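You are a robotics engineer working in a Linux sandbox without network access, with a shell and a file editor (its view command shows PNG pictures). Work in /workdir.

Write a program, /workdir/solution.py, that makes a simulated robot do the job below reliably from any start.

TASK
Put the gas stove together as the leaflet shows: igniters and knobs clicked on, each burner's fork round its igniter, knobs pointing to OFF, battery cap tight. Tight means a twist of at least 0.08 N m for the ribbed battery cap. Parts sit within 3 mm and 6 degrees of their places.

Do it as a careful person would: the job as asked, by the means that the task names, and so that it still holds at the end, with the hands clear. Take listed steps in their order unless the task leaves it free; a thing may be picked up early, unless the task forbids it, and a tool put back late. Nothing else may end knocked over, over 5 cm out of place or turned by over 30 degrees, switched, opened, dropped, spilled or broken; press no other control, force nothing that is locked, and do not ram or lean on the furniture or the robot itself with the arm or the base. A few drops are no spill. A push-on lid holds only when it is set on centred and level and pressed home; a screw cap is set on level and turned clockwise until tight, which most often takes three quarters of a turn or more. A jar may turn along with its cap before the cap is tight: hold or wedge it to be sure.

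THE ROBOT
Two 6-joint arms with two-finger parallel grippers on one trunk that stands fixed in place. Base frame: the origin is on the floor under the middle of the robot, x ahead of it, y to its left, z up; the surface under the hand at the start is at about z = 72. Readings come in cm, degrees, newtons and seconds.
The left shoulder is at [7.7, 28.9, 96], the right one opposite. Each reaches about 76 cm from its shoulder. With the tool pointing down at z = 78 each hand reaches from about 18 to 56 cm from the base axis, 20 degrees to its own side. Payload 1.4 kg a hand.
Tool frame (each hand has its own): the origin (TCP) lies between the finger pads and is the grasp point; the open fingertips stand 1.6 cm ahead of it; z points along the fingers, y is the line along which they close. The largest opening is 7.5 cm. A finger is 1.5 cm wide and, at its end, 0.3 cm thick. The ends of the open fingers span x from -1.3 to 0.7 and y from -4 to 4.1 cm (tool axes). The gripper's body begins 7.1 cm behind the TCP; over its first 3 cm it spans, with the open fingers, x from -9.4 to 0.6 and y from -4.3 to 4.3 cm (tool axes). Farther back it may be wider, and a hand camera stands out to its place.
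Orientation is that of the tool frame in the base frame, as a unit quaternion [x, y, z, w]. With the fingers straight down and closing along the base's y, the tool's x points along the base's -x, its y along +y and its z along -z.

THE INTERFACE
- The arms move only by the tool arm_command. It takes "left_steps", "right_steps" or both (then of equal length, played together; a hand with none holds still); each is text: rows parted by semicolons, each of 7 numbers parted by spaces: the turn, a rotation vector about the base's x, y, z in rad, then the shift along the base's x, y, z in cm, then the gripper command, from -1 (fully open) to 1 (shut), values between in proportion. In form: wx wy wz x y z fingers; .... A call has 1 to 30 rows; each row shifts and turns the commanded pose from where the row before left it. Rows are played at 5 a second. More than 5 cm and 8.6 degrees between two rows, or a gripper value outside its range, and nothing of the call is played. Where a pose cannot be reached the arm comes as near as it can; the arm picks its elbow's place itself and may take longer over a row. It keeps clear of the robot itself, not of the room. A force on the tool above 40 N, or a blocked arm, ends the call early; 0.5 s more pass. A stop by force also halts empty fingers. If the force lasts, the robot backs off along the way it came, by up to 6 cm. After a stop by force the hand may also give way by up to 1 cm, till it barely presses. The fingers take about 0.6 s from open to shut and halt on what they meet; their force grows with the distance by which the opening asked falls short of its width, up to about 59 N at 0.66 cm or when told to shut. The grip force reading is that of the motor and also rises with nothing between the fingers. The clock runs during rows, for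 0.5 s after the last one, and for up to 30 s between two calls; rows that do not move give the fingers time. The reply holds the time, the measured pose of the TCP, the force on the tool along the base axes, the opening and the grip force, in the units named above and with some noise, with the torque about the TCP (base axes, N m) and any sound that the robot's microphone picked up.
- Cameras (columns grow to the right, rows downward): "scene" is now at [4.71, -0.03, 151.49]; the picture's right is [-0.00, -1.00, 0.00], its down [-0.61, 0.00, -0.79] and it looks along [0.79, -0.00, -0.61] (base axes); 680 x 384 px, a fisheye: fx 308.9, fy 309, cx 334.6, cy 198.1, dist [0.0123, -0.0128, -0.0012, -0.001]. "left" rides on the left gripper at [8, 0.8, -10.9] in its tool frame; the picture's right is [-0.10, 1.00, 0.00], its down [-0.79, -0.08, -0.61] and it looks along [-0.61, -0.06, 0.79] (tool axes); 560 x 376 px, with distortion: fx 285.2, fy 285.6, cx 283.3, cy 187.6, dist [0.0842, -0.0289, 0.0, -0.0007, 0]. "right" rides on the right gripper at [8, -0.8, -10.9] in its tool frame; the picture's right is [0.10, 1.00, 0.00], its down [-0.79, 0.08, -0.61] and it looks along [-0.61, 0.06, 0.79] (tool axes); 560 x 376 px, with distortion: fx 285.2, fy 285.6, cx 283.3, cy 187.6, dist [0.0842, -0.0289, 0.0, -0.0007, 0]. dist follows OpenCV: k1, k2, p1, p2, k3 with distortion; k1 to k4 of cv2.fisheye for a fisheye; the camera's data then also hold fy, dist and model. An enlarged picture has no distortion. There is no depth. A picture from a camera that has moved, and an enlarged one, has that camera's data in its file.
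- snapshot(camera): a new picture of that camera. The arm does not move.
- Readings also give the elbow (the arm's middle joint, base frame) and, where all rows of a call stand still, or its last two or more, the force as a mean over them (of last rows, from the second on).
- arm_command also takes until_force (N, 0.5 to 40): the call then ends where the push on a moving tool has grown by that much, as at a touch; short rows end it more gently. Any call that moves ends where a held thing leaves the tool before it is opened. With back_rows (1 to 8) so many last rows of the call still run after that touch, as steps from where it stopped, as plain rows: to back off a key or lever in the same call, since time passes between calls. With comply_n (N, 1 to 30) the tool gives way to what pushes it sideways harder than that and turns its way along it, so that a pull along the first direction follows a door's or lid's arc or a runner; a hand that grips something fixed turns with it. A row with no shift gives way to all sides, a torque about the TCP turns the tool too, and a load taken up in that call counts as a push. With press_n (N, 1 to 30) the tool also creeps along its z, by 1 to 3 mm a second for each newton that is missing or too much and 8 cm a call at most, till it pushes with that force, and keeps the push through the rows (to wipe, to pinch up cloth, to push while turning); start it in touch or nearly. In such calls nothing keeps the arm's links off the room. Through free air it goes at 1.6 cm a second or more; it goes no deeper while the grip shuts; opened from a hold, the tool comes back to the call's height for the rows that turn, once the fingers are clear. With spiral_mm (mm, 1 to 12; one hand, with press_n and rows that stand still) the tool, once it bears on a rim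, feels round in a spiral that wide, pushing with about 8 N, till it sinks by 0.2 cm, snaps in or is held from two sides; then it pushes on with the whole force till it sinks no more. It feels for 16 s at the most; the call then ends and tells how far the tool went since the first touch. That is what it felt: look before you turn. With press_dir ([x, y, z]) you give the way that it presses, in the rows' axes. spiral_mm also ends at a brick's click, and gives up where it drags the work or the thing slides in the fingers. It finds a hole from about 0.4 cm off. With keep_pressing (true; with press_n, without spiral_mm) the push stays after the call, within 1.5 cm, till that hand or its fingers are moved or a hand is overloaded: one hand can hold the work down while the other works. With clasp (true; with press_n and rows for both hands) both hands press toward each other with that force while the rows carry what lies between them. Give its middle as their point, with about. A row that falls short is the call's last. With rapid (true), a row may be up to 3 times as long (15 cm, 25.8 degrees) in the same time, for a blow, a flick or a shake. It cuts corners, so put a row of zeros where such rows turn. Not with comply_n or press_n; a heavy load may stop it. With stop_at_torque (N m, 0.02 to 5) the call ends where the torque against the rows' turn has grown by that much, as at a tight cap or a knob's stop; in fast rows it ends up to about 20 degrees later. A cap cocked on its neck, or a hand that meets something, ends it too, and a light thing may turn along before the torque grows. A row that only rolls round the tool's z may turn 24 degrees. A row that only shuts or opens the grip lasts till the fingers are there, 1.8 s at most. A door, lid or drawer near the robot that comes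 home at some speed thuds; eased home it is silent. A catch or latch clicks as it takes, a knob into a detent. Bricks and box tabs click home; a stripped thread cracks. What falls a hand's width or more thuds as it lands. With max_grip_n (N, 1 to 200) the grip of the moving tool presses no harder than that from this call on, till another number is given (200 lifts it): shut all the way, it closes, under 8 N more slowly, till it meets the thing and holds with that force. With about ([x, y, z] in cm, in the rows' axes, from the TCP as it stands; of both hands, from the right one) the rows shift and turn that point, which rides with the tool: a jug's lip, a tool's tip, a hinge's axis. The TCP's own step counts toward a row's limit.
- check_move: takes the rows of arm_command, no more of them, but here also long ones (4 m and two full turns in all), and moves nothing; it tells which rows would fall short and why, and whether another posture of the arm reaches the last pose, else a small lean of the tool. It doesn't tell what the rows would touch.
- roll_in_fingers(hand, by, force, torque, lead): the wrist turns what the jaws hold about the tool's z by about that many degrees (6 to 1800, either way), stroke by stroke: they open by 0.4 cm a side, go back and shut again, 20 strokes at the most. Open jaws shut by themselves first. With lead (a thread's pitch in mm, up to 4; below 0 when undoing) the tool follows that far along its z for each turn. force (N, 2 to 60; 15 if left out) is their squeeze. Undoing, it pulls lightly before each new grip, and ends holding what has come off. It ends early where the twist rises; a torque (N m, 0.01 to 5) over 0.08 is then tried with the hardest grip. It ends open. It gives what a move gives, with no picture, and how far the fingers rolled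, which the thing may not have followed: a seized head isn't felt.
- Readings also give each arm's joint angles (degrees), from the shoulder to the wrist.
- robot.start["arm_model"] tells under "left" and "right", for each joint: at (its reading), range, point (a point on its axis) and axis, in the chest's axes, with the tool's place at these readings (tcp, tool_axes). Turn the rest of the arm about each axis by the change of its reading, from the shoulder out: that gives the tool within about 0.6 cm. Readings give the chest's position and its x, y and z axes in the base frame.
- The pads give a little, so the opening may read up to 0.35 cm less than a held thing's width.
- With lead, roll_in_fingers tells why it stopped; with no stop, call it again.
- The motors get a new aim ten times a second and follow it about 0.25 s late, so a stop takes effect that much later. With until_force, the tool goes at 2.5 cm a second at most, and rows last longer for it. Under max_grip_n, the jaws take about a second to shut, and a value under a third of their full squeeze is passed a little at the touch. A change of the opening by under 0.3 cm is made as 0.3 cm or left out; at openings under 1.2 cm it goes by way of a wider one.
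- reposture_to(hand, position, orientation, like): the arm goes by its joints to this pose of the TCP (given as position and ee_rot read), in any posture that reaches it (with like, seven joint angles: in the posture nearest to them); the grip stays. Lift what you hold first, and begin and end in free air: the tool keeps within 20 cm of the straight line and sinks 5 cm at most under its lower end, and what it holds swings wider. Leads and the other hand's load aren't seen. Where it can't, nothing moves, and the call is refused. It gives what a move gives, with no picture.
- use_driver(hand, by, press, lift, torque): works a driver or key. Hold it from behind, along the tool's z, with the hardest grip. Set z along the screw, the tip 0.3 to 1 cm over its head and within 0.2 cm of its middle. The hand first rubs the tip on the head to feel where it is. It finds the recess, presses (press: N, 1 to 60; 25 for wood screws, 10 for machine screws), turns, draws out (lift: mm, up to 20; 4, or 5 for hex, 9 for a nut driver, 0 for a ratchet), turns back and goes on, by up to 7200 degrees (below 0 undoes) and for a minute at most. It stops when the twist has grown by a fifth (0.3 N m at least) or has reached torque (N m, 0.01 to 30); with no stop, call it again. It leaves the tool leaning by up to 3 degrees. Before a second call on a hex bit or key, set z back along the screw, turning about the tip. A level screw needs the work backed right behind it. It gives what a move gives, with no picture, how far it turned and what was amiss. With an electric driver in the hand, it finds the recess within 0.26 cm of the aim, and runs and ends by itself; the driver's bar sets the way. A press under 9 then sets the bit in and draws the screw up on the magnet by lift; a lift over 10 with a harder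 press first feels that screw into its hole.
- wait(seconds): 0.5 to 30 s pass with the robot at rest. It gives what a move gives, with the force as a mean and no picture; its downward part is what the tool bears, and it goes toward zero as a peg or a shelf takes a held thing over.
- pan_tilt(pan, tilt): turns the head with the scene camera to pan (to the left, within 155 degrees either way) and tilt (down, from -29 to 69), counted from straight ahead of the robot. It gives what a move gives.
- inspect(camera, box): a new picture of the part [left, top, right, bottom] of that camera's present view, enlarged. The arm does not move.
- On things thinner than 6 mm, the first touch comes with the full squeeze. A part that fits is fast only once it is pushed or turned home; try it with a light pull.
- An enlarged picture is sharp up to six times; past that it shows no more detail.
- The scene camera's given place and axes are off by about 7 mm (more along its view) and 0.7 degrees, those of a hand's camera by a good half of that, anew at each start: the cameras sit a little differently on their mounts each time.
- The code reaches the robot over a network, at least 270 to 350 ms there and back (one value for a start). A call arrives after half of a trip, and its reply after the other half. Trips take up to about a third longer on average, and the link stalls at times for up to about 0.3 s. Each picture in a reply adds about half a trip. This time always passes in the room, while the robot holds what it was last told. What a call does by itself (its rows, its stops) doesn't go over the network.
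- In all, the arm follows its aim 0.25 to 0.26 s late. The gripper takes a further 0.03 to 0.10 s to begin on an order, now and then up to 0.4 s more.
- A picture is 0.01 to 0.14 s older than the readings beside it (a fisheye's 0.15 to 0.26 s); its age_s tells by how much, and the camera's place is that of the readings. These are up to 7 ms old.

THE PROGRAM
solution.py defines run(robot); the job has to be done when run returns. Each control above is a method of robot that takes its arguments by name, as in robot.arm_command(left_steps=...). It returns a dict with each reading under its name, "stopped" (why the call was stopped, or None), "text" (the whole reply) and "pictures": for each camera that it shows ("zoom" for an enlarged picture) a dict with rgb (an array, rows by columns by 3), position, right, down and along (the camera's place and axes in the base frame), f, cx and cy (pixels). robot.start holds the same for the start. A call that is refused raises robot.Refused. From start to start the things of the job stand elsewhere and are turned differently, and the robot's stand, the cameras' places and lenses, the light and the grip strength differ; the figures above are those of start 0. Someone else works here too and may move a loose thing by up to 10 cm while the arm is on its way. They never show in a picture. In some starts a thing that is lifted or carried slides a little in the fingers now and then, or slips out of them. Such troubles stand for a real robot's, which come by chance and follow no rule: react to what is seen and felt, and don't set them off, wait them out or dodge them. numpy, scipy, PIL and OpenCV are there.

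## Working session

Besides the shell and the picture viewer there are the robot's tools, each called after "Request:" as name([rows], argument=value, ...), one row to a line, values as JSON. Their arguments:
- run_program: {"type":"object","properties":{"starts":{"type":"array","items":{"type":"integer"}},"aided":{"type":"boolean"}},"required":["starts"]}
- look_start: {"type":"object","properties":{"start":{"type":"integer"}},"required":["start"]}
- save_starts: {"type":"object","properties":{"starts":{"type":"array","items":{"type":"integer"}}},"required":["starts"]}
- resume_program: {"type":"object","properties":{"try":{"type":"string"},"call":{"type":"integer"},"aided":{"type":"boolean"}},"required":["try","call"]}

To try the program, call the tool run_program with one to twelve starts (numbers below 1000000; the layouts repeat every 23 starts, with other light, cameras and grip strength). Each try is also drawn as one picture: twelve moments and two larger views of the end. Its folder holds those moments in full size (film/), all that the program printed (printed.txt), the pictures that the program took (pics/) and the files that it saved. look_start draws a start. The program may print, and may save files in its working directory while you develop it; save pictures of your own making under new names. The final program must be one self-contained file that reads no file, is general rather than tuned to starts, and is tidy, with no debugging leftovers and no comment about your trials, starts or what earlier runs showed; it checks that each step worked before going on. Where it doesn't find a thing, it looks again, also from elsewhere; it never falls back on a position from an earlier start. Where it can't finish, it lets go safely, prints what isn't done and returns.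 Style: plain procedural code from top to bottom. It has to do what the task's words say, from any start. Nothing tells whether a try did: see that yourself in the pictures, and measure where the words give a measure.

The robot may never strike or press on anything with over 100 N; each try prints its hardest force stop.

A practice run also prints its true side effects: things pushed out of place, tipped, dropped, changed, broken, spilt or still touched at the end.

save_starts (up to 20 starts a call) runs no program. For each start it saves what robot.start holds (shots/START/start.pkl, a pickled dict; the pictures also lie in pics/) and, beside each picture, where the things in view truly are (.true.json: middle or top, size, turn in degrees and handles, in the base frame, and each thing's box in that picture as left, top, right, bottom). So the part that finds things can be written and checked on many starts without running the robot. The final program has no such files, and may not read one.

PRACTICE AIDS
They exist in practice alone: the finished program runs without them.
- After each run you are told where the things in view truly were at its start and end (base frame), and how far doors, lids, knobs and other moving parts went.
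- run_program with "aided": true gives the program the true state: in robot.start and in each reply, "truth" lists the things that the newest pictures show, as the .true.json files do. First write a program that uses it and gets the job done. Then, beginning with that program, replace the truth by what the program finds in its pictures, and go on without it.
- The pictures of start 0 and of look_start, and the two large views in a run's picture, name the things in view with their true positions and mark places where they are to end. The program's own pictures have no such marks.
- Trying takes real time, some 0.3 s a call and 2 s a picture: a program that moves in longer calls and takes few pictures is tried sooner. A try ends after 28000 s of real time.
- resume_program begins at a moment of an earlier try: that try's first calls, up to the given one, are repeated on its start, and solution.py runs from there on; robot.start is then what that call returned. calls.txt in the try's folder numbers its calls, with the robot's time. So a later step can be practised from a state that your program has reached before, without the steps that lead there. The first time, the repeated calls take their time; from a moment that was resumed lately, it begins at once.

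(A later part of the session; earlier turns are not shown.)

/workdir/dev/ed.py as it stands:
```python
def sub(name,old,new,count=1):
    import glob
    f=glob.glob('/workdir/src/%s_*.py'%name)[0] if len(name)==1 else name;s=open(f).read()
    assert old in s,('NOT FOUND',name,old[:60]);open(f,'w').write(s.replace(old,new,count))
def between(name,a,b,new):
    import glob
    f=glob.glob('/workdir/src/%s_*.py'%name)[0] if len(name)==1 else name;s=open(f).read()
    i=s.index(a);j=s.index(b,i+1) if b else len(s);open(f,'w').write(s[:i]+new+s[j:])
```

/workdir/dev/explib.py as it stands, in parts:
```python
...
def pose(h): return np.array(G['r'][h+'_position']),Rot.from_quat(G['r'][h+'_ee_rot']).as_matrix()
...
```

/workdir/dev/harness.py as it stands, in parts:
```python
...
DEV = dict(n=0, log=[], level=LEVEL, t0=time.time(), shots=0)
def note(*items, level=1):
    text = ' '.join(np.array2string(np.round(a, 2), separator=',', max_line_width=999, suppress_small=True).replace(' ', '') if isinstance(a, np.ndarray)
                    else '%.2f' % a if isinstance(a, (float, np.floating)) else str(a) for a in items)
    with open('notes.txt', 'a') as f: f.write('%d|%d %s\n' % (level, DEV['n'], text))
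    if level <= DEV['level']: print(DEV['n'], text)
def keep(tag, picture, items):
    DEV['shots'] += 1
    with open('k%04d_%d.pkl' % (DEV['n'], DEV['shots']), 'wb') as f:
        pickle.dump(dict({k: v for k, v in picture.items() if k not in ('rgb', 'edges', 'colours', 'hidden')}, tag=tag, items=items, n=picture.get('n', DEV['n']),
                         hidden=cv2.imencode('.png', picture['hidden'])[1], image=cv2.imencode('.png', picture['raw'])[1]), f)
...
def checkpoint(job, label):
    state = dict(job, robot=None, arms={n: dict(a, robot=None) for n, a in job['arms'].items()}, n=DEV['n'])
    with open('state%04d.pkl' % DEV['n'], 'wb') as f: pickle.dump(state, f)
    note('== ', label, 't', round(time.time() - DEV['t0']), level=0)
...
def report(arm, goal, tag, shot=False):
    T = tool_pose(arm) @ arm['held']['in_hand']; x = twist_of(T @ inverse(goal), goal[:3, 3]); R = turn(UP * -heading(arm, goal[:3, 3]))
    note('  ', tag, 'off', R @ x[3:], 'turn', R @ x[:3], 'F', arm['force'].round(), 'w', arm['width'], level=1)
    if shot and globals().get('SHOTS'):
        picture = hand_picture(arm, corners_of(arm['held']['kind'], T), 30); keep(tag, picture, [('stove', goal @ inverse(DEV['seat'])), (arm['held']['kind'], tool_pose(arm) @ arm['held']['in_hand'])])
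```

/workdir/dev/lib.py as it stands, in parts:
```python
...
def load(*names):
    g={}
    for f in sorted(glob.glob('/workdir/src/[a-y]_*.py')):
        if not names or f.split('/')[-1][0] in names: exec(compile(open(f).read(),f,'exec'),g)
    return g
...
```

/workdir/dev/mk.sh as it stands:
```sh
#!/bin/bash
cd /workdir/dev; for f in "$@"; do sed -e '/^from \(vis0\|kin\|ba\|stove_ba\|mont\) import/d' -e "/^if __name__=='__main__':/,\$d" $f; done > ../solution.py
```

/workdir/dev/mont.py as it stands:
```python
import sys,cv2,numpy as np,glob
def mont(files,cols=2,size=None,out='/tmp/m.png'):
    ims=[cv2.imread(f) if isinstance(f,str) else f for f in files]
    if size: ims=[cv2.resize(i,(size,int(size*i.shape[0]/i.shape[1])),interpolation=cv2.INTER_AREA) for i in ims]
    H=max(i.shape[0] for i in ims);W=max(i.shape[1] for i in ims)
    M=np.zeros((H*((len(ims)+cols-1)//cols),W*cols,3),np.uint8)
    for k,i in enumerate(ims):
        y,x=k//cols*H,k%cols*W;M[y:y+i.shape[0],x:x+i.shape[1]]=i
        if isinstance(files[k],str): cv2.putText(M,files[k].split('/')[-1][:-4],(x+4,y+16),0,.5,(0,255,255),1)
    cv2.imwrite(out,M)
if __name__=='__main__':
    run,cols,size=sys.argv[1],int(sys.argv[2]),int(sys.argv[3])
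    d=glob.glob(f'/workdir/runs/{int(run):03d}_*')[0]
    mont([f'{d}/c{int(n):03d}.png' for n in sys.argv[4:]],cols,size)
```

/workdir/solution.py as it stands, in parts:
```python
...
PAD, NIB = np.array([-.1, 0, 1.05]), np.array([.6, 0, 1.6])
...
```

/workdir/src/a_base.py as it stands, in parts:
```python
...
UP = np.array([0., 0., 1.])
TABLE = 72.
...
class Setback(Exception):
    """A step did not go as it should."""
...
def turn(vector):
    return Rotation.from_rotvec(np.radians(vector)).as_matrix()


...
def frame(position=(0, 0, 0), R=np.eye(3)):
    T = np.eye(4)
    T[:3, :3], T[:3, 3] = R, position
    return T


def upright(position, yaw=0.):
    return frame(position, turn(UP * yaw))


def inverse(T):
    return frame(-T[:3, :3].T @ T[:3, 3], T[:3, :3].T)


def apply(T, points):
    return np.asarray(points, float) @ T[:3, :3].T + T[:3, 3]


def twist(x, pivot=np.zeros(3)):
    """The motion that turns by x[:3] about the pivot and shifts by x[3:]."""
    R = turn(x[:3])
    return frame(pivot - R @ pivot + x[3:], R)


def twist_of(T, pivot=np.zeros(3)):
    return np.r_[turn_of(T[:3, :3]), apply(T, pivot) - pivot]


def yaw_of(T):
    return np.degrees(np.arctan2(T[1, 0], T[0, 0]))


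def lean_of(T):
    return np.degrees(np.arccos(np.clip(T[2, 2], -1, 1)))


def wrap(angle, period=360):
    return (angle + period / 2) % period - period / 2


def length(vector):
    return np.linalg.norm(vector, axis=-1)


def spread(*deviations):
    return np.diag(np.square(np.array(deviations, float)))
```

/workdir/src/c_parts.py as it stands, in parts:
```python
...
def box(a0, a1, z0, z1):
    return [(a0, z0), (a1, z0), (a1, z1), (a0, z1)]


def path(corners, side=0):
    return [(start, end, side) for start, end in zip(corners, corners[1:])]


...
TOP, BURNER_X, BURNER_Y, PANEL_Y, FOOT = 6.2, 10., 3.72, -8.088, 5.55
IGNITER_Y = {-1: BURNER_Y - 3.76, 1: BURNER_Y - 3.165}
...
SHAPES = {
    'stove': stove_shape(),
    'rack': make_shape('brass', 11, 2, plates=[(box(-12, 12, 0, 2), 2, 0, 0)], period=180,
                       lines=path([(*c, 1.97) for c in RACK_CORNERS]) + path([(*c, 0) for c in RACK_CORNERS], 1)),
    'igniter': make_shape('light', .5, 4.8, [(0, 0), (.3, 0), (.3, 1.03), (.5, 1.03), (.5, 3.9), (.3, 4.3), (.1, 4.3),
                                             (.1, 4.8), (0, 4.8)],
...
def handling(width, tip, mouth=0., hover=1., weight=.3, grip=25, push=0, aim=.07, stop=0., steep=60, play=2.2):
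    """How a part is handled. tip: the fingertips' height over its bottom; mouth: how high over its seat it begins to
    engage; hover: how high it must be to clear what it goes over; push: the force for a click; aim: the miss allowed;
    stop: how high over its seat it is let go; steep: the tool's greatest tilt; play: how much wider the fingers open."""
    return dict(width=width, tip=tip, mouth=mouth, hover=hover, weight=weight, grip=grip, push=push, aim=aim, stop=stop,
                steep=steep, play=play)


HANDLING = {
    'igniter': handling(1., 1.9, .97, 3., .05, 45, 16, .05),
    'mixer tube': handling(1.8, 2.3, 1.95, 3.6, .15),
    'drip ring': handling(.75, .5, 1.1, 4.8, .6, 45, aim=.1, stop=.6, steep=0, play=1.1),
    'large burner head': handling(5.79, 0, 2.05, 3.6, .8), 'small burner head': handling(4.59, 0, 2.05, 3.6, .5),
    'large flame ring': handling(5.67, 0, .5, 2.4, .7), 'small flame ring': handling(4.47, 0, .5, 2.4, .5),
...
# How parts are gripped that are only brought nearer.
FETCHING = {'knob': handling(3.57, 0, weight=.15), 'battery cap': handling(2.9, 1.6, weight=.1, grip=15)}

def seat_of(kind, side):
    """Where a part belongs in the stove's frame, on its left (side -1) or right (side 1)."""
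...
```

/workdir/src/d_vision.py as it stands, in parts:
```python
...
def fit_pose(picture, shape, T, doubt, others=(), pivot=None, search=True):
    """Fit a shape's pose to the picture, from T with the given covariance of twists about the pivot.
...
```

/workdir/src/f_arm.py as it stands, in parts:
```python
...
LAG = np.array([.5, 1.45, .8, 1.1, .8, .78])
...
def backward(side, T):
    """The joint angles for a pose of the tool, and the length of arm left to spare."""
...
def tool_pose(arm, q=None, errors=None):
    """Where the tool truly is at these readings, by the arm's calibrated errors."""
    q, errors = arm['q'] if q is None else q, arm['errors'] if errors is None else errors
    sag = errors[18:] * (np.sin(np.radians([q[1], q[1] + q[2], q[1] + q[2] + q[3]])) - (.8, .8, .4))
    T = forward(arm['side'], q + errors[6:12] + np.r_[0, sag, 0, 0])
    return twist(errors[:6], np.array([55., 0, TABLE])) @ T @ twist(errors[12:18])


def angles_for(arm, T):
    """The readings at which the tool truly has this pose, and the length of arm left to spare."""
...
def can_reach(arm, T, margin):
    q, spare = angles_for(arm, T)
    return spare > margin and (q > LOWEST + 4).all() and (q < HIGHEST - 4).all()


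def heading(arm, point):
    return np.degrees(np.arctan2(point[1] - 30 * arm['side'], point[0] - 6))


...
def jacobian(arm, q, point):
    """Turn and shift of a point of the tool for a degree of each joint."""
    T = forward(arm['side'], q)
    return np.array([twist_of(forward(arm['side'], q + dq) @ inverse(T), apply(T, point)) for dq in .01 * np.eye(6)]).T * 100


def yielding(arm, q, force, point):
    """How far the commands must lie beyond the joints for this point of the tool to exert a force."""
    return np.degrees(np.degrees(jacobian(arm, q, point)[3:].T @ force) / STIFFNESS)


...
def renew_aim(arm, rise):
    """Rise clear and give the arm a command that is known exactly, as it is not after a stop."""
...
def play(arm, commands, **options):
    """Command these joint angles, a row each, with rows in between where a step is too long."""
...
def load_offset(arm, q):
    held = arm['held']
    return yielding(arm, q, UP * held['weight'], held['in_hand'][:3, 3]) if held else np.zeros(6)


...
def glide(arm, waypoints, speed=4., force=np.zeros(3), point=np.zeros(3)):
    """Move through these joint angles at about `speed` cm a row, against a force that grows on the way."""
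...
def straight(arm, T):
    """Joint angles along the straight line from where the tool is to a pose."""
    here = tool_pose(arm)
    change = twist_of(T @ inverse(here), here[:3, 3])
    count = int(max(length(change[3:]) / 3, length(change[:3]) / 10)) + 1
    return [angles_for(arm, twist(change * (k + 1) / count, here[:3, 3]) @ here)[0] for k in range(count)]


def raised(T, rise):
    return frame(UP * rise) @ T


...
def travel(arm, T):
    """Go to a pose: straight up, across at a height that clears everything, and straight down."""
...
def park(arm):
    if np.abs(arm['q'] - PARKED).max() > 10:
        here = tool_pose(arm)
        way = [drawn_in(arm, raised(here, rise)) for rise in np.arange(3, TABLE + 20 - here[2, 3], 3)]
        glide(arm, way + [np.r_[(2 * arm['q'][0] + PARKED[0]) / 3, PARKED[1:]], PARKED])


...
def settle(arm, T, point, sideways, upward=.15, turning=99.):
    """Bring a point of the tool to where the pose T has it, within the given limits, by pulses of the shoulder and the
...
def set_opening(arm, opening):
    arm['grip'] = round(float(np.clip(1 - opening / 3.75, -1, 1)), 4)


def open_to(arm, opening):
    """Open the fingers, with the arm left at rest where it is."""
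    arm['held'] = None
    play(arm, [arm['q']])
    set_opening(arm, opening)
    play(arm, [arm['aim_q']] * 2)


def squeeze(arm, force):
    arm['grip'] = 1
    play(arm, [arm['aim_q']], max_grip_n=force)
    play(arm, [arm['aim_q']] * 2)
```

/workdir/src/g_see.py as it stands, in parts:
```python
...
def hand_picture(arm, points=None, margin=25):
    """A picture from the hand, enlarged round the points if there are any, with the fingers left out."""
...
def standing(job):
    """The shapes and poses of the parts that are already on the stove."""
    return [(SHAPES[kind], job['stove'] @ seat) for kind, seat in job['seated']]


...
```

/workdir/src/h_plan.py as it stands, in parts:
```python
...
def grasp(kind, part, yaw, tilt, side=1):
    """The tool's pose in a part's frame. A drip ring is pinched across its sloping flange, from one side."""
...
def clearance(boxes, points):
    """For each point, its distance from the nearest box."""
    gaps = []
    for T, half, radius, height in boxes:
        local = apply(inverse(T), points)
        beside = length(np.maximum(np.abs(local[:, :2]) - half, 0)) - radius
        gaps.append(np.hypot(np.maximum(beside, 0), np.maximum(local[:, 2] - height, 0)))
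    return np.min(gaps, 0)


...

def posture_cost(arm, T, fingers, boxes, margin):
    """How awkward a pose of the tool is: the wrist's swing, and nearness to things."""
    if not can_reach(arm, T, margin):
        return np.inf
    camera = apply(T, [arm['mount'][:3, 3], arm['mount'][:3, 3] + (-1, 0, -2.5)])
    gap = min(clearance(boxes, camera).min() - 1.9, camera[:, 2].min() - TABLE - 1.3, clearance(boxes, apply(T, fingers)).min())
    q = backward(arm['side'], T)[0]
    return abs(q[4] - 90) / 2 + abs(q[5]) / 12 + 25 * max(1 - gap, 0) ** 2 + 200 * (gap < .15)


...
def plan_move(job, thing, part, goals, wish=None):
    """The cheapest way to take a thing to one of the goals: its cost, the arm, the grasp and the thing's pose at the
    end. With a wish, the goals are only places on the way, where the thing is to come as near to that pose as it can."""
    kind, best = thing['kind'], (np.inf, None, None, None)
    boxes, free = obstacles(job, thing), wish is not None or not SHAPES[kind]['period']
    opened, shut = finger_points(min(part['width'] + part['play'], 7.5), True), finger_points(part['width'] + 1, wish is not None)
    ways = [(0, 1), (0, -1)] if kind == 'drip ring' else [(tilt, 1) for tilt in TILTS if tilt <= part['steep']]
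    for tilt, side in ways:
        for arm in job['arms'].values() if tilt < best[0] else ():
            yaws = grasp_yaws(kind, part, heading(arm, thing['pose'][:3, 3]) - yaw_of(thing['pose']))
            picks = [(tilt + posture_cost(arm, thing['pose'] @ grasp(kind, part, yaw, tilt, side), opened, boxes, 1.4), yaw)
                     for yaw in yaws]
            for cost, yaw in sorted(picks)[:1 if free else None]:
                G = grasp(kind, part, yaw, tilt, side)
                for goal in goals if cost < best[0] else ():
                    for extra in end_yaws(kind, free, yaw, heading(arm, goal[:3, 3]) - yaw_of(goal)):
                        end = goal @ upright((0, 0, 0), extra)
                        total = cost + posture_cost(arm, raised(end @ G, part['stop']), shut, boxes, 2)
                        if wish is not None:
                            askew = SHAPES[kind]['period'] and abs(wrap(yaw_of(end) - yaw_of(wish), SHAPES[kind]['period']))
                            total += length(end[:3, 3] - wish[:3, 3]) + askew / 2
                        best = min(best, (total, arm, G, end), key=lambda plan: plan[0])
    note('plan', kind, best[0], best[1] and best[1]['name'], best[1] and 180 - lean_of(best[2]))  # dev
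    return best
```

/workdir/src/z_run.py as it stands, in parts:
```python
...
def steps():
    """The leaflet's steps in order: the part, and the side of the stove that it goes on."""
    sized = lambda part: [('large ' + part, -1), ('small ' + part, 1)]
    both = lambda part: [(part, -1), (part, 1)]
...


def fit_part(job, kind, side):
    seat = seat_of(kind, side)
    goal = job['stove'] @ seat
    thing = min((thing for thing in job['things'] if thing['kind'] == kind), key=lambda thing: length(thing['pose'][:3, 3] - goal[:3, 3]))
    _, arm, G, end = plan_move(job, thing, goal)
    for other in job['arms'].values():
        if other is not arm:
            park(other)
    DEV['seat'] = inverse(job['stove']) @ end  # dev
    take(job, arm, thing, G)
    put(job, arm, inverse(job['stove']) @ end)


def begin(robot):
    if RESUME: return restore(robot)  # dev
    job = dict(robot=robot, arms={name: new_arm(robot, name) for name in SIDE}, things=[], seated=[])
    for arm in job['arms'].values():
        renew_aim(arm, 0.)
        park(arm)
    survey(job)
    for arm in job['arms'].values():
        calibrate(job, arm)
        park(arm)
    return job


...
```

```bash
cd /workdir/dev; cat > /tmp/e.py <<'E'
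import sys; sys.path.insert(0,'/workdir/dev')
from ed import *
open('/workdir/src/i_handle.py','w').write('''# ---------------------------------------------------------------- measuring parts

def picture_of(arm, kind, T, margin):
    r, h = SHAPES[kind]['radius'], SHAPES[kind]['height']
    corners = apply(T, [(x, y, z) for x, y in ((r, 0), (-r, 0), (0, r), (0, -r)) for z in (0, h)])
    return hand_picture(arm, corners if r < 4 else None, margin)


def look_at_thing(job, arm, thing, doubt):
    """Measure where a loose thing stands. Gives the share of its edges that the hand's camera confirms."""
    kind = thing['kind']
    picture = picture_of(arm, kind, thing['pose'], 18 + 25 * np.sqrt(doubt[3, 3] + doubt[4, 4]))
    rack = [(SHAPES['rack'], other['pose']) for other in job['things'] if other['kind'] == 'rack']
    T, share, doubt = fit_pose(picture, SHAPES[kind], thing['pose'], doubt, rack)
    note('thing', kind, share, twist_of(T @ inverse(thing['pose']), T[:3, 3]), T[2, 3] - TABLE)  # dev
    keep('thing', picture, [(kind, T)])  # dev
    if share > .5:
        thing.update(pose=T, doubt=doubt)
    return share


def held_pose(arm):
    return tool_pose(arm) @ arm['held']['in_hand']


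def look_at_held(arm, slack=.12):
    """Measure how a part sits in the fingers."""
    held = arm['held']
    picture, tool = picture_of(arm, held['kind'], held_pose(arm), 15), tool_pose(arm)
    axes = np.kron(np.eye(2), tool[:3, :3])
    doubt = axes @ spread(8 * slack, 12 * slack, 8 * slack, slack, slack / 2, slack) @ axes.T
    T, share, _ = fit_pose(picture, SHAPES[held['kind']], held_pose(arm), doubt, pivot=apply(tool, PAD))
    note('held', share, twist_of(inverse(tool) @ T @ inverse(held['in_hand']), PAD))  # dev
    keep('held', picture, [(held['kind'], held_pose(arm)), (held['kind'], T)])  # dev
    if share > .5:
        held['in_hand'] = inverse(tool) @ T
    return share


def look_at_stove(job, arm, extra=()):
    """The stove's pose as this hand's camera has it now."""
    picture, tool, held = hand_picture(arm), tool_pose(arm), arm['held']
    others = standing(job) + list(extra) + ([(SHAPES[held['kind']], held_pose(arm))] if held else [])
    T, share, left = fit_pose(picture, SHAPES['stove'], job['stove'], spread(.4, .4, .7, .3, .3, .2), others, tool[:3, 3])
    note('stove', share, twist_of(T @ inverse(job['stove']), tool[:3, 3]), np.sqrt(np.diag(left)) * 10)  # dev
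    keep('stove', picture, [('stove', T)] + ([(held['kind'], held_pose(arm))] if held else []))  # dev
    return T


def look_at_seat(job, arm, kind, seat):
    """The pose of a part that was let go on its seat, in the stove's frame, and the share of its edges confirmed."""
    stove = look_at_stove(job, arm, [(SHAPES[kind], job['stove'] @ seat)])
    picture = picture_of(arm, kind, stove @ seat, 25)
    others = [(SHAPES[other], stove @ place) for other, place in job['seated']] + [(SHAPES['stove'], stove)]
    T, share, _ = fit_pose(picture, SHAPES[kind], stove @ seat, spread(2, 2, 3, .08, .08, .4), others)
    note('seated', kind, share, twist_of(inverse(stove) @ T @ inverse(seat), seat[:3, 3]))  # dev
    keep('seated', picture, [('stove', stove), (kind, T)])  # dev
    return inverse(stove) @ T, share


# ---------------------------------------------------------------- taking and putting

def backed(kind, T, distance):
    """A pose of the tool, drawn back the way it comes to a part of this kind."""
    return T @ frame(-UP * distance) if kind == 'drip ring' else raised(T, distance)


def along_sight(arm, point, rise):
    """The shift that raises a point without moving it in the hand camera's picture."""
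    ray = point - (tool_pose(arm) @ arm['mount'])[:3, 3]
    return frame(ray * rise / min(ray[2], -.3 * length(ray)))


def lower_by_shoulder(arm, drop, point, force=1.5):
    """Lower a point of the tool while friction holds all other joints still."""
    q = arm['q']
    change = np.eye(6)[1] * (LAG[1] - drop / jacobian(arm, q, point)[5, 1])
    play(arm, [q + load_offset(arm, q) + (change + yielding(arm, q, -UP * force, point)) * share for share in (.6, .85, 1, 1)])


def take(job, arm, thing, part, G):
    """Grip a thing. Where the grasp is at its very bottom, the fingertips first come to rest on the ground."""
    kind, ground, touch = thing['kind'], thing['pose'][2, 3], not part['tip']
    over = lambda rise: backed(kind, raised(thing['pose'] @ G, ground - thing['pose'][2, 3]), rise)
    set_opening(arm, part['width'] + part['play'])
    travel(arm, over(SHAPES[kind]['height'] - part['tip'] + 2.2))
    if look_at_thing(job, arm, thing, spread(.4, .4, 7, .7, .7, .15)) < .5:
        raise Setback(f'the {kind} is not where it was')
    glide(arm, straight(arm, over(.6 if touch else 1.2 * (kind == 'drip ring'))), 2)
    look_at_thing(job, arm, thing, thing['doubt'] + spread(.2, .2, .3, .08, .08, .06))
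    if kind == 'drip ring':
        settle(arm, over(1), PAD, .2, .2)
    settle(arm, over(0), PAD, .2, 99 if touch else .2)
    if touch:
        lower_by_shoulder(arm, tool_pose(arm)[2, 3] - over(-.15)[2, 3], PAD)
    note('down', twist_of(tool_pose(arm) @ inverse(over(0)), over(0)[:3, 3]), arm['force'])  # dev
    squeeze(arm, part['grip'])
    in_hand = inverse(tool_pose(arm)) @ thing['pose']
    note('gripped', arm['width'], twist_of(in_hand @ G, PAD), 'nib', apply(tool_pose(arm), NIB)[2] - thing['pose'][2, 3])  # dev
    in_hand[1, 3] -= apply(in_hand, apply(G, PAD))[1]
    if abs(arm['width'] - part['width'] + .15) > .45:
        raise Setback(f'the {kind} is not in the fingers')
    arm['held'] = dict(part, kind=kind, in_hand=in_hand, depth=G[2, 3])
    job['things'] = [other for other in job['things'] if other is not thing]
    glide(arm, straight(arm, raised(tool_pose(arm), 3)), 1.5)


def let_go(arm):
    kind = arm['held']['kind']
    open_to(arm, arm['held']['width'] + min(arm['held']['play'], 1.2))
    if arm['stopped']:
        renew_aim(arm, 3.)
    else:
        glide(arm, straight(arm, backed(kind, tool_pose(arm), 3.5)), 2)


def height_over(arm, goal):
    return held_pose(arm)[2, 3] - goal[2, 3]


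def set_down(job, arm, end):
    """Stand the held thing on a free place."""
    held = arm['held']
    travel(arm, raised(end, 1.) @ inverse(held['in_hand']))
    lower_by_shoulder(arm, height_over(arm, end) + .2, held['in_hand'][:3, 3])
    job['things'].append(dict(kind=held['kind'], pose=upright((*held_pose(arm)[:2, 3], end[2, 3]), yaw_of(held_pose(arm)))))
    let_go(arm)


def enter(job, arm, seat):
    """Lower the held part into the mouth of its seat. Where it lands on the rim, that touch tells how far it is from
    the camera, and the next try is aimed anew. Gives the seat's pose."""
    held = arm['held']
    goal = look_at_stove(job, arm) @ seat
    for nudge in ((0, 0), (0, 0), (.2, 0), (-.2, 0), (0, .15), (0, -.15), (.4, 0), (-.4, 0)):
        aside = frame(turn(UP * heading(arm, goal[:3, 3])) @ (*nudge, 0))
        seated, point = aside @ goal @ inverse(held['in_hand']), held['in_hand'][:3, 3]
        glide(arm, straight(arm, raised(seated, held['mouth'] + .6)), 2)
        settle(arm, raised(seated, held['mouth']), point, held['aim'], 99, .8 if SHAPES[held['kind']]['period'] else 99)
        report(arm, goal, 'aimed', True)  # dev
        lower_by_shoulder(arm, height_over(arm, goal) - max(held['mouth'] - .7, -.1), point, 2)
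        goal = look_at_stove(job, arm) @ seat
        report(arm, goal, 'entered', True)  # dev
        over = height_over(arm, goal) - held['mouth']
        if over < -.27:
            return goal
        if globals().get('ONCE') and nudge != (0, 0): return goal  # dev
        ray = apply(tool_pose(arm), point) - apply(tool_pose(arm), arm['mount'][:3, 3])
        held['in_hand'] = frame(tool_pose(arm)[:3, :3].T @ ray * np.clip(-.6 * over / ray[2], -.025, .025)) @ held['in_hand']
        glide(arm, straight(arm, raised(tool_pose(arm), 1.2)), 1.5)
    raise Setback(f"the {held['kind']} does not go into its place")


def push_home(arm):
    """Push the held part straight down, briefly and harder each time, until it clicks."""
    q, point = arm['q'], arm['held']['in_hand'][:3, 3]
    for force in range(arm['held']['push'], 37, 4):
        push = yielding(arm, q, -UP * force, point)
        try:
            play(arm, [q + push * share for share in (.3, .65, 1, 1, .5, 0)])
        except Setback:
            pass
        report(arm, DEV['goal'], f'pushed {force}', True)  # dev
        if 'snap' in arm['text'] or 'click' in arm['text']:
            return True
    return False


def screw_home(job, arm, goal):
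    """Turn the held cap clockwise, stroke by stroke, until it is tight."""
    held, axis = arm['held'], held_pose(arm)[:3, 3]
    start = tool_pose(arm)
    radial = wrap(heading(arm, axis) - yaw_of(start) - 180)
    poses = [twist(np.r_[0, 0, radial + yaw, 0, 0, 0], axis) @ start for yaw in range(50, -51, -10)]
    poses = [T for T in poses if can_reach(arm, T, 1.6)]
    for stroke in range(10):
        open_to(arm, 4.6)
        glide(arm, straight(arm, poses[0]), 4)
        settle(arm, poses[0], PAD, .2, .2)
        squeeze(arm, held['grip'])
        arm['held'] = held
        note('stroke from', arm['q'] - angles_for(arm, poses[0])[0], arm['width'], arm['torque'])  # dev
        glide(arm, [angles_for(arm, T)[0] for T in poses[1:]], 4, -UP * 2, PAD)
        note('stroke', stroke, len(poses), 'lag', twist_of(tool_pose(arm) @ inverse(poses[-1]), axis), arm['torque'], arm['force'], arm['width'])  # dev
        keep('stroke', picture_of(arm, 'battery cap', goal, 25), [('battery cap', goal)])  # dev


def put(job, arm, seat):
    held = arm['held']
    travel(arm, raised(job['stove'] @ seat, held['hover']) @ inverse(held['in_hand']))
    look_at_held(arm)
    goal = enter(job, arm, seat)
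    DEV['goal'] = goal  # dev
    drop = height_over(arm, goal) - held['stop']
    if drop > .5:
        glide(arm, straight(arm, raised(tool_pose(arm), -drop)), .7, -UP * 2, held['in_hand'][:3, 3])
        report(arm, goal, 'lowered', True)  # dev
    if held['push']:
        push_home(arm)
    if held['kind'] == 'battery cap':
        job['busy'] = (arm['name'], goal); checkpoint(job, 'before screw')  # dev
        screw_home(job, arm, goal)
    let_go(arm)
    look_at_seat(job, arm, held['kind'], seat)
    job['seated'].append((held['kind'], seat))
''')
between('z',"def fit_part(","def begin(",'''def make_room(job, arm):
    for other in job['arms'].values():
        if other is not arm:
            park(other)


def fit_part(job, kind, side):
    seat = seat_of(kind, side)
    goal = job['stove'] @ seat
    for _ in range(4):
        thing = min((thing for thing in job['things'] if thing['kind'] == kind), key=lambda thing: length(thing['pose'][:3, 3] - goal[:3, 3]))
        cost, arm, G, end = plan_move(job, thing, HANDLING[kind], [goal])
        if cost < 120 or kind not in FETCHING:
            make_room(job, arm)
            DEV['seat'] = inverse(job['stove']) @ end  # dev
            take(job, arm, thing, HANDLING[kind], G)
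            return put(job, arm, inverse(job['stove']) @ end)
        spots = [job['stove'] @ frame((x, -9.5, TOP)) for x in (-16.3, -4.7, 4.7, 16.3)]
        cost, arm, G, end = plan_move(job, thing, FETCHING[kind], spots, goal)
        make_room(job, arm)
        take(job, arm, thing, FETCHING[kind], G)
        set_down(job, arm, end)


''')
E
python /tmp/e.py
cat > dry.py <<'E'
from lib import *
g=load();exec(open('/workdir/src/z_run.py').read(),g);globals().update({k:v for k,v in g.items() if not k.startswith('__')})
g['note']=lambda *a,level=0:0
L=pickle.load(open('layouts.pkl','rb'))
st=pickle.load(open('/workdir/runs/017_start0/state0039.pkl','rb'))
only=[int(a) for a in sys.argv[2].split(',')] if len(sys.argv)>2 else range(20)
for s in map(int,sys.argv[1].split(',')):
    S,th=L[s];job=dict(stove=S,things=list(th),seated=[],arms={n:dict(a,errors=a['errors']*0) for n,a in st['arms'].items()});out=[];t=time.time()
    for n,(kind,side) in enumerate(steps()):
        seat=seat_of(kind,side);goal=S@seat;txt=f'{n}:'
        for _ in range(4):
            c=[x for x in job['things'] if x['kind']==kind]
            if not c: txt+='none';break
            thing=min(c,key=lambda x:length(x['pose'][:3,3]-goal[:3,3]))
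            if n not in only: job['things']=[x for x in job['things'] if x is not thing];break
            cost,arm,G,end=plan_move(job,thing,HANDLING[kind],[goal])
            def d():
                if not arm: return 'X'
                a,b=backward(arm['side'],thing['pose']@G)[0],backward(arm['side'],end@G)[0]
                return f"{arm['name'][0]}{180-lean_of(G):.0f}/{cost:.0f}"+(f"(s{a[4]-90:.0f},r{a[5]:.0f}>s{b[4]-90:.0f},r{b[5]:.0f})" if kind in('drip ring','knob','pan support') else '')
            if cost<120 or kind not in FETCHING:
                txt+=d();job['things']=[x for x in job['things'] if x is not thing];break
            cost,arm,G,end=plan_move(job,thing,FETCHING[kind],[S@frame((x,-9.5,TOP)) for x in(-16.3,-4.7,4.7,16.3)],goal);txt+=d()+'>'
            if not arm: break
            job['things']=[x for x in job['things'] if x is not thing]+[dict(kind=kind,pose=end)]
        job['seated'].append((kind,seat))
        if n in only: out.append(txt)
    print(s,round(time.time()-t),' '.join(out),flush=True)
E
sleep 200; cat /tmp/mklay.log; python dry.py 0,1,2
```

```text
Traceback (most recent call last):
  File "/workdir/dev/dry.py", line 10, in <module>
    seat=seat_of(kind,side);goal=S@seat;txt=f'{n}:'
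  File "/workdir/src/c_parts.py", line 148, in seat_of
    places = {'igniter': (x, IGNITER_Y[side], 3.8), 'tube': (x, BURNER_Y, 3.2), 'drip ring': (x, BURNER_Y, 5.1),
                             ~~~~~~~~~^^^^^^
KeyError: 0
```

```bash
cd /workdir/dev; python - <<'E'
from ed import *
sub('c',"(x, IGNITER_Y[side], 3.8)","(x, IGNITER_Y.get(side), 3.8)")
E
python dry.py 0,1,2,3,4,5,6,8
```

```text
0 7 0:l25/25 1:r40/40 2:l30/30 3:r45/45 4:l52/25(s-16,r77>s-7,r84) 5:r52/19(s-4,r87>s-6,r86) 6:l30/51 7:r45/71 8:l35/35 9:r45/45 10:l35/35 11:r45/45 12:l0/8 13:r20/20 14:l20/20 15:l40/289(s0,r-0>s33,r52)>l10/16(s2,r13>s4,r22) 16:r35/280(s-0,r0>s24,r40)>r20/31(s6,r18>s8,r22) 17:r60/83>l20/29 18:l30/46(s9,r16>s-15,r-28) 19:r45/75(s29,r33>s-22,r-24)
1 8 0:l30/30 1:r35/35 2:l40/40 3:r45/46 4:l52/30(s-21,r72>s-12,r80) 5:r52/23(s-18,r75>s-1,r89) 6:X 7:r45/72 8:l40/40 9:r45/45 10:l40/40 11:r45/45 12:l15/18 13:r20/20 14:l20/20 15:l30/288(s0,r-0>s27,r62)>l15/21(s-3,r-13>s4,r16) 16:r53/317(s-0,r0>s0,r0)>r20/35(s-11,r-31>s10,r28) 17:r30/33 18:l40/63(s15,r18>s-23,r-31) 19:r40/66(s26,r35>s-17,r-21)
2 6 0:l10/10 1:l20/20 2:l20/20 3:l30/30 4:l52/27(s-3,r87>s-25,r69) 5:l52/33(s-4,r87>s-1,r89) 6:l20/29 7:l45/84 8:l20/20 9:l30/30 10:l20/20 11:l30/30 12:l0/1 13:l0/3 14:l0/0 15:l50/312(s-41,r-46>s0,r-0)>l0/2(s0,r-24>s0,r4) 16:r30/286(s0,r-0>s27,r62)>l5/15(s4,r52>s2,r27) 17:r60/476>l0/4 18:l45/73(s13,r13>s-34,r-43) 19:r50/81(s-40,r-45>s-12,r-11)
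3 6 0:l15/15 1:r25/25 2:l25/25 3:r30/30 4:l52/27(s-16,r77>s-11,r81) 5:r52/31(s-35,r57>s2,r91) 6:l25/28 7:r30/43 8:l25/25 9:r30/30 10:l25/25 11:r30/30 12:l10/12 13:r0/5 14:l10/10 15:l45/295(s0,r-0>s33,r40)>l0/2(s0,r3>s0,r17) 16:r40/298(s0,r-0>s37,r64)>r5/10(s1,r11>s2,r30) 17:r60/290>l10/15 18:l25/46(s17,r39>s-14,r-31) 19:r25/43(s17,r42>s-9,r-20)
4 8 0:l25/25 1:r40/40 2:l35/35 3:r45/48 4:l52/23(s-2,r88>s-16,r77) 5:r52/29(s-27,r67>s3,r92) 6:l40/74 7:r56/931 8:l35/39 9:r45/51 10:l35/35 11:r45/45 12:l15/16 13:r20/20 14:l15/15 15:l45/296(s8,r8>s25,r28)>l10/13(s-1,r-3>s2,r12) 16:r35/296(s-0,r0>s32,r62)>r25/35(s1,r1>s14,r32) 17:r56/69>l15/23 18:l35/60(s18,r28>s-22,r-35) 19:r40/65(s27,r38>s-14,r-17)
5 8 0:l25/25 1:r35/35 2:l35/35 3:r40/40 4:l52/23(s6,r94>s-10,r82) 5:r52/28(s-27,r66>s-3,r88) 6:l35/65 7:r40/282 8:l35/35 9:r40/40 10:l35/35 11:r40/40 12:l10/10 13:r15/15 14:l20/20 15:l53/526(s-10,r-7>s0,r-0)>l10/18(s-5,r-31>s3,r19) 16:r40/527(s0,r-0>s37,r63)>r15/21(s-1,r-3>s7,r26) 17:r56/471>l20/30 18:l35/61(s22,r35>s-19,r-29) 19:r35/48(s6,r9>s-15,r-23)
6 8 0:l30/30 1:r35/35 2:l35/35 3:r40/43 4:l52/25(s4,r93>s-17,r76) 5:r52/29(s-25,r69>s5,r94) 6:l40/96 7:X 8:l35/35 9:r40/40 10:l35/35 11:r40/40 12:l10/10 13:r20/20 14:l20/20 15:l35/278(s-0,r0>s24,r40)>l10/13(s1,r5>s2,r11) 16:r40/315(s14,r18>s37,r63)>r20/29(s-1,r-3>s11,r33) 17:r58/294>l20/32 18:l40/58(s3,r3>s-26,r-35) 19:r35/57(s23,r38>s-11,r-17)
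8 7 0:l15/15 1:r30/30 2:l20/20 3:r40/40 4:l52/29(s-23,r71>s-9,r83) 5:r52/32(s-38,r52>s-3,r88) 6:l20/42 7:X 8:l25/25 9:r40/40 10:l25/25 11:r40/40 12:l10/12 13:r15/15 14:l5/9 15:l45/294(s0,r-0>s33,r40)>l0/2(s0,r8>s0,r20) 16:r30/284(s0,r-0>s27,r62)>r15/22(s1,r5>s7,r26) 17:r58/72>l5/12 18:l25/44(s15,r34>s-13,r-29) 19:r35/57(s20,r31>s-15,r-23)
```

```bash
cd /workdir/dev; python - <<'E'
from ed import *
sub('h','''def posture_cost(arm, T, fingers, boxes, margin):
    """How awkward a pose of the tool is: the wrist's swing, and nearness to things."""
''','''def posture_cost(arm, T, fingers, ground, boxes, margin):
    """How awkward a pose of the tool is: the wrist's swing, and nearness to things other than the ground."""
''')
sub('h',"""    gap = min(clearance(boxes, camera).min() - 1.9, camera[:, 2].min() - TABLE - 1.3, clearance(boxes, apply(T, fingers)).min())
""","""    higher = [box for box in boxes if box[0][2, 3] + box[3] > ground + .1]
    gap = min(clearance(boxes, camera).min() - 1.9, camera[:, 2].min() - TABLE - 1.3, clearance(higher, apply(T, fingers)).min())
""")
sub('h',"    gaps = []\n","    gaps = [np.full(len(points), 99.)]\n")
sub('h',"thing['pose'] @ grasp(kind, part, yaw, tilt, side), opened, boxes, 1.4), yaw)\n                     for yaw","thing['pose'] @ grasp(kind, part, yaw, tilt, side), opened,\n                                          thing['pose'][2, 3], boxes, 1.4), yaw) for yaw")
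sub('h',"shut, boxes, 2)","shut, end[2, 3], boxes, 2)")
sub('h',"[:1 if free else None]","[:None if SHAPES[kind]['period'] else 1]")
sub('c',"FETCHING = {'knob': handling(3.57, 0, weight=.15), 'battery cap': handling(2.9, 1.6, weight=.1, grip=15)}","""FETCHING = {kind: part for kind, part in HANDLING.items() if not part['tip']}
FETCHING.update({'knob': handling(3.57, 0, weight=.15), 'battery cap': handling(2.9, 1.6, weight=.1, grip=15)})""")
sub('dry.py',"cost<120","cost<85");sub('z',"cost < 120","cost < 85")
sub('dry.py',"in('drip ring','knob','pan support')","in('drip ring','knob','pan support','large burner head','small burner head')")
E
python dry.py 0,1,2,3,4,5,6,8 6,7,15,16,17; python - <<'E'
from lib import *
g=load();globals().update({k:v for k,v in g.items() if not k.startswith('__')})
L=pickle.load(open('layouts.pkl','rb'))
for s,(S,th) in L.items():
    print(s,S[:2,3].round(1),[(t['kind'][:4],t['pose'][:2,3].round(1).tolist()) for t in th if t['kind'] in('pan support','battery cap','knob')])
E
```

```text
0 5 6:l30/51(s-24,r-50>s3,r4) 7:r45/71(s-9,r-9>s12,r13) 15:l40/69(s0,r-0>s33,r52)>l10/16(s2,r13>s4,r22) 16:r35/59(s-0,r0>s24,r40)>r20/31(s6,r18>s8,r22) 17:r60/83>l20/29
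1 9 6:l10/80(s2,r10>s9,r58)>l5/31(s-2,r-28>s4,r57)>l40/50(s0,r-0>s2,r2) 7:r45/72(s-9,r-9>s-13,r-14) 15:l30/63(s-11,r-19>s27,r62)>l15/20(s2,r7>s4,r16) 16:r53/97(s-0,r0>s0,r0)>r20/35(s-11,r-31>s10,r28) 17:r30/33
2 5 6:l20/29(s-4,r-10>s5,r15) 7:l45/84(s16,r17>s27,r30) 15:l50/92(s-41,r-46>s0,r-0)>l0/2(s0,r-24>s0,r4) 16:r30/65(s0,r-0>s27,r62)>l5/15(s4,r52>s2,r27) 17:r60/476>l0/4
3 5 6:l25/28(s0,r-0>s2,r5) 7:r30/43(s-0,r0>s13,r23) 15:l45/75(s0,r-0>s33,r40)>l0/2(s0,r3>s0,r17) 16:r40/77(s-7,r-9>s37,r64)>r5/11(s2,r20>s2,r30) 17:r60/290>l10/15
4 6 6:l40/74(s0,r-0>s15,r19) 7:r15/54(s-13,r-60>s10,r39)>r45/60(s0,r0>s2,r2) 15:l45/72(s0,r-0>s0,r-0)>l10/16(s-4,r-23>s2,r12) 16:r35/74(s-6,r-9>s32,r62)>r25/38(s5,r11>s14,r32) 17:r56/69>l15/23
5 5 6:l35/65(s-28,r-50>s-9,r-12) 7:r20/59(s-13,r-40>s-4,r-10)>r40/69(s8,r9>s-2,r-2) 15:l53/307(s-10,r-7>s0,r-0)>l10/18(s-5,r-31>s3,r19) 16:r40/307(s0,r-0>s37,r63)>r15/21(s-1,r-3>s7,r26) 17:r56/471>l20/30
6 10 6:l40/99(s-33,r-50>s-28,r-39)>l35/41(s0,r-0>s0,r1) 7:r20/72(s-4,r-10>s-18,r-61)>r40/67(s28,r39>s-2,r-2) 15:l35/57(s-0,r0>s24,r40)>l10/13(s1,r5>s2,r11) 16:r40/92(s0,r-0>s37,r63)>r20/33(s6,r17>s11,r33) 17:r58/294>l20/32
8 7 6:l20/42(s-18,r-60>s6,r18) 7:r5/58(s-2,r-19>s-4,r-57)>r40/73(s28,r39>s-12,r-15) 15:l45/74(s-8,r-8>s0,r0)>l0/3(s0,r-19>s0,r20) 16:r30/62(s-5,r-9>s27,r62)>r15/24(s4,r14>s7,r26) 17:r58/72>l5/12
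0 [61.4  6.1] [('pan ', [63.0, 52.8]), ('pan ', [65.4, -42.8]), ('batt', [77.9, -32.0]), ('knob', [70.2, 36.6]), ('knob', [68.5, -29.1])]
1 [62.8  4.4] [('pan ', [64.8, 51.3]), ('pan ', [62.7, -37.9]), ('batt', [65.4, -24.6]), ('knob', [65.0, 33.2]), ('knob', [75.3, -22.7])]
2 [56.6 21.3] [('pan ', [55.3, -26.7]), ('pan ', [64.3, 65.4]), ('batt', [77.3, -18.2]), ('knob', [65.8, 47.3]), ('knob', [63.4, -13.3])]
3 [56.3  3.6] [('pan ', [60.8, 52.2]), ('pan ', [60.5, -42.5]), ('batt', [77.4, -34.9]), ('knob', [72.0, 37.2]), ('knob', [68.9, -23.8])]
4 [62.   7.3] [('pan ', [61.4, -38.7]), ('pan ', [61.9, 50.1]), ('batt', [76.6, -26.0]), ('knob', [71.1, 37.8]), ('knob', [66.9, -24.3])]
5 [61.   3.5] [('pan ', [64.9, 50.4]), ('pan ', [61.1, -37.4]), ('knob', [70.1, -23.8]), ('batt', [76.1, -36.0]), ('knob', [74.9, 28.5])]
6 [61.4  5.3] [('pan ', [62.0, -37.8]), ('pan ', [62.6, 49.2]), ('batt', [77.3, -29.0]), ('knob', [69.0, -25.0]), ('knob', [68.4, 32.7])]
7 [58.1  2.8] [('pan ', [68.4, 49.0]), ('pan ', [60.6, -40.3]), ('batt', [74.4, -27.9]), ('knob', [68.8, 29.5])]
8 [57.4  8. ] [('pan ', [60.7, 51.4]), ('pan ', [59.4, -41.7]), ('batt', [77.3, -32.5]), ('knob', [66.0, -20.7]), ('knob', [71.2, 36.6])]
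10 [41.8 39.3] [('pan ', [47.0, 86.2]), ('pan ', [46.8, -3.9]), ('batt', [62.6, 2.9]), ('knob', [57.3, 64.9])]
```

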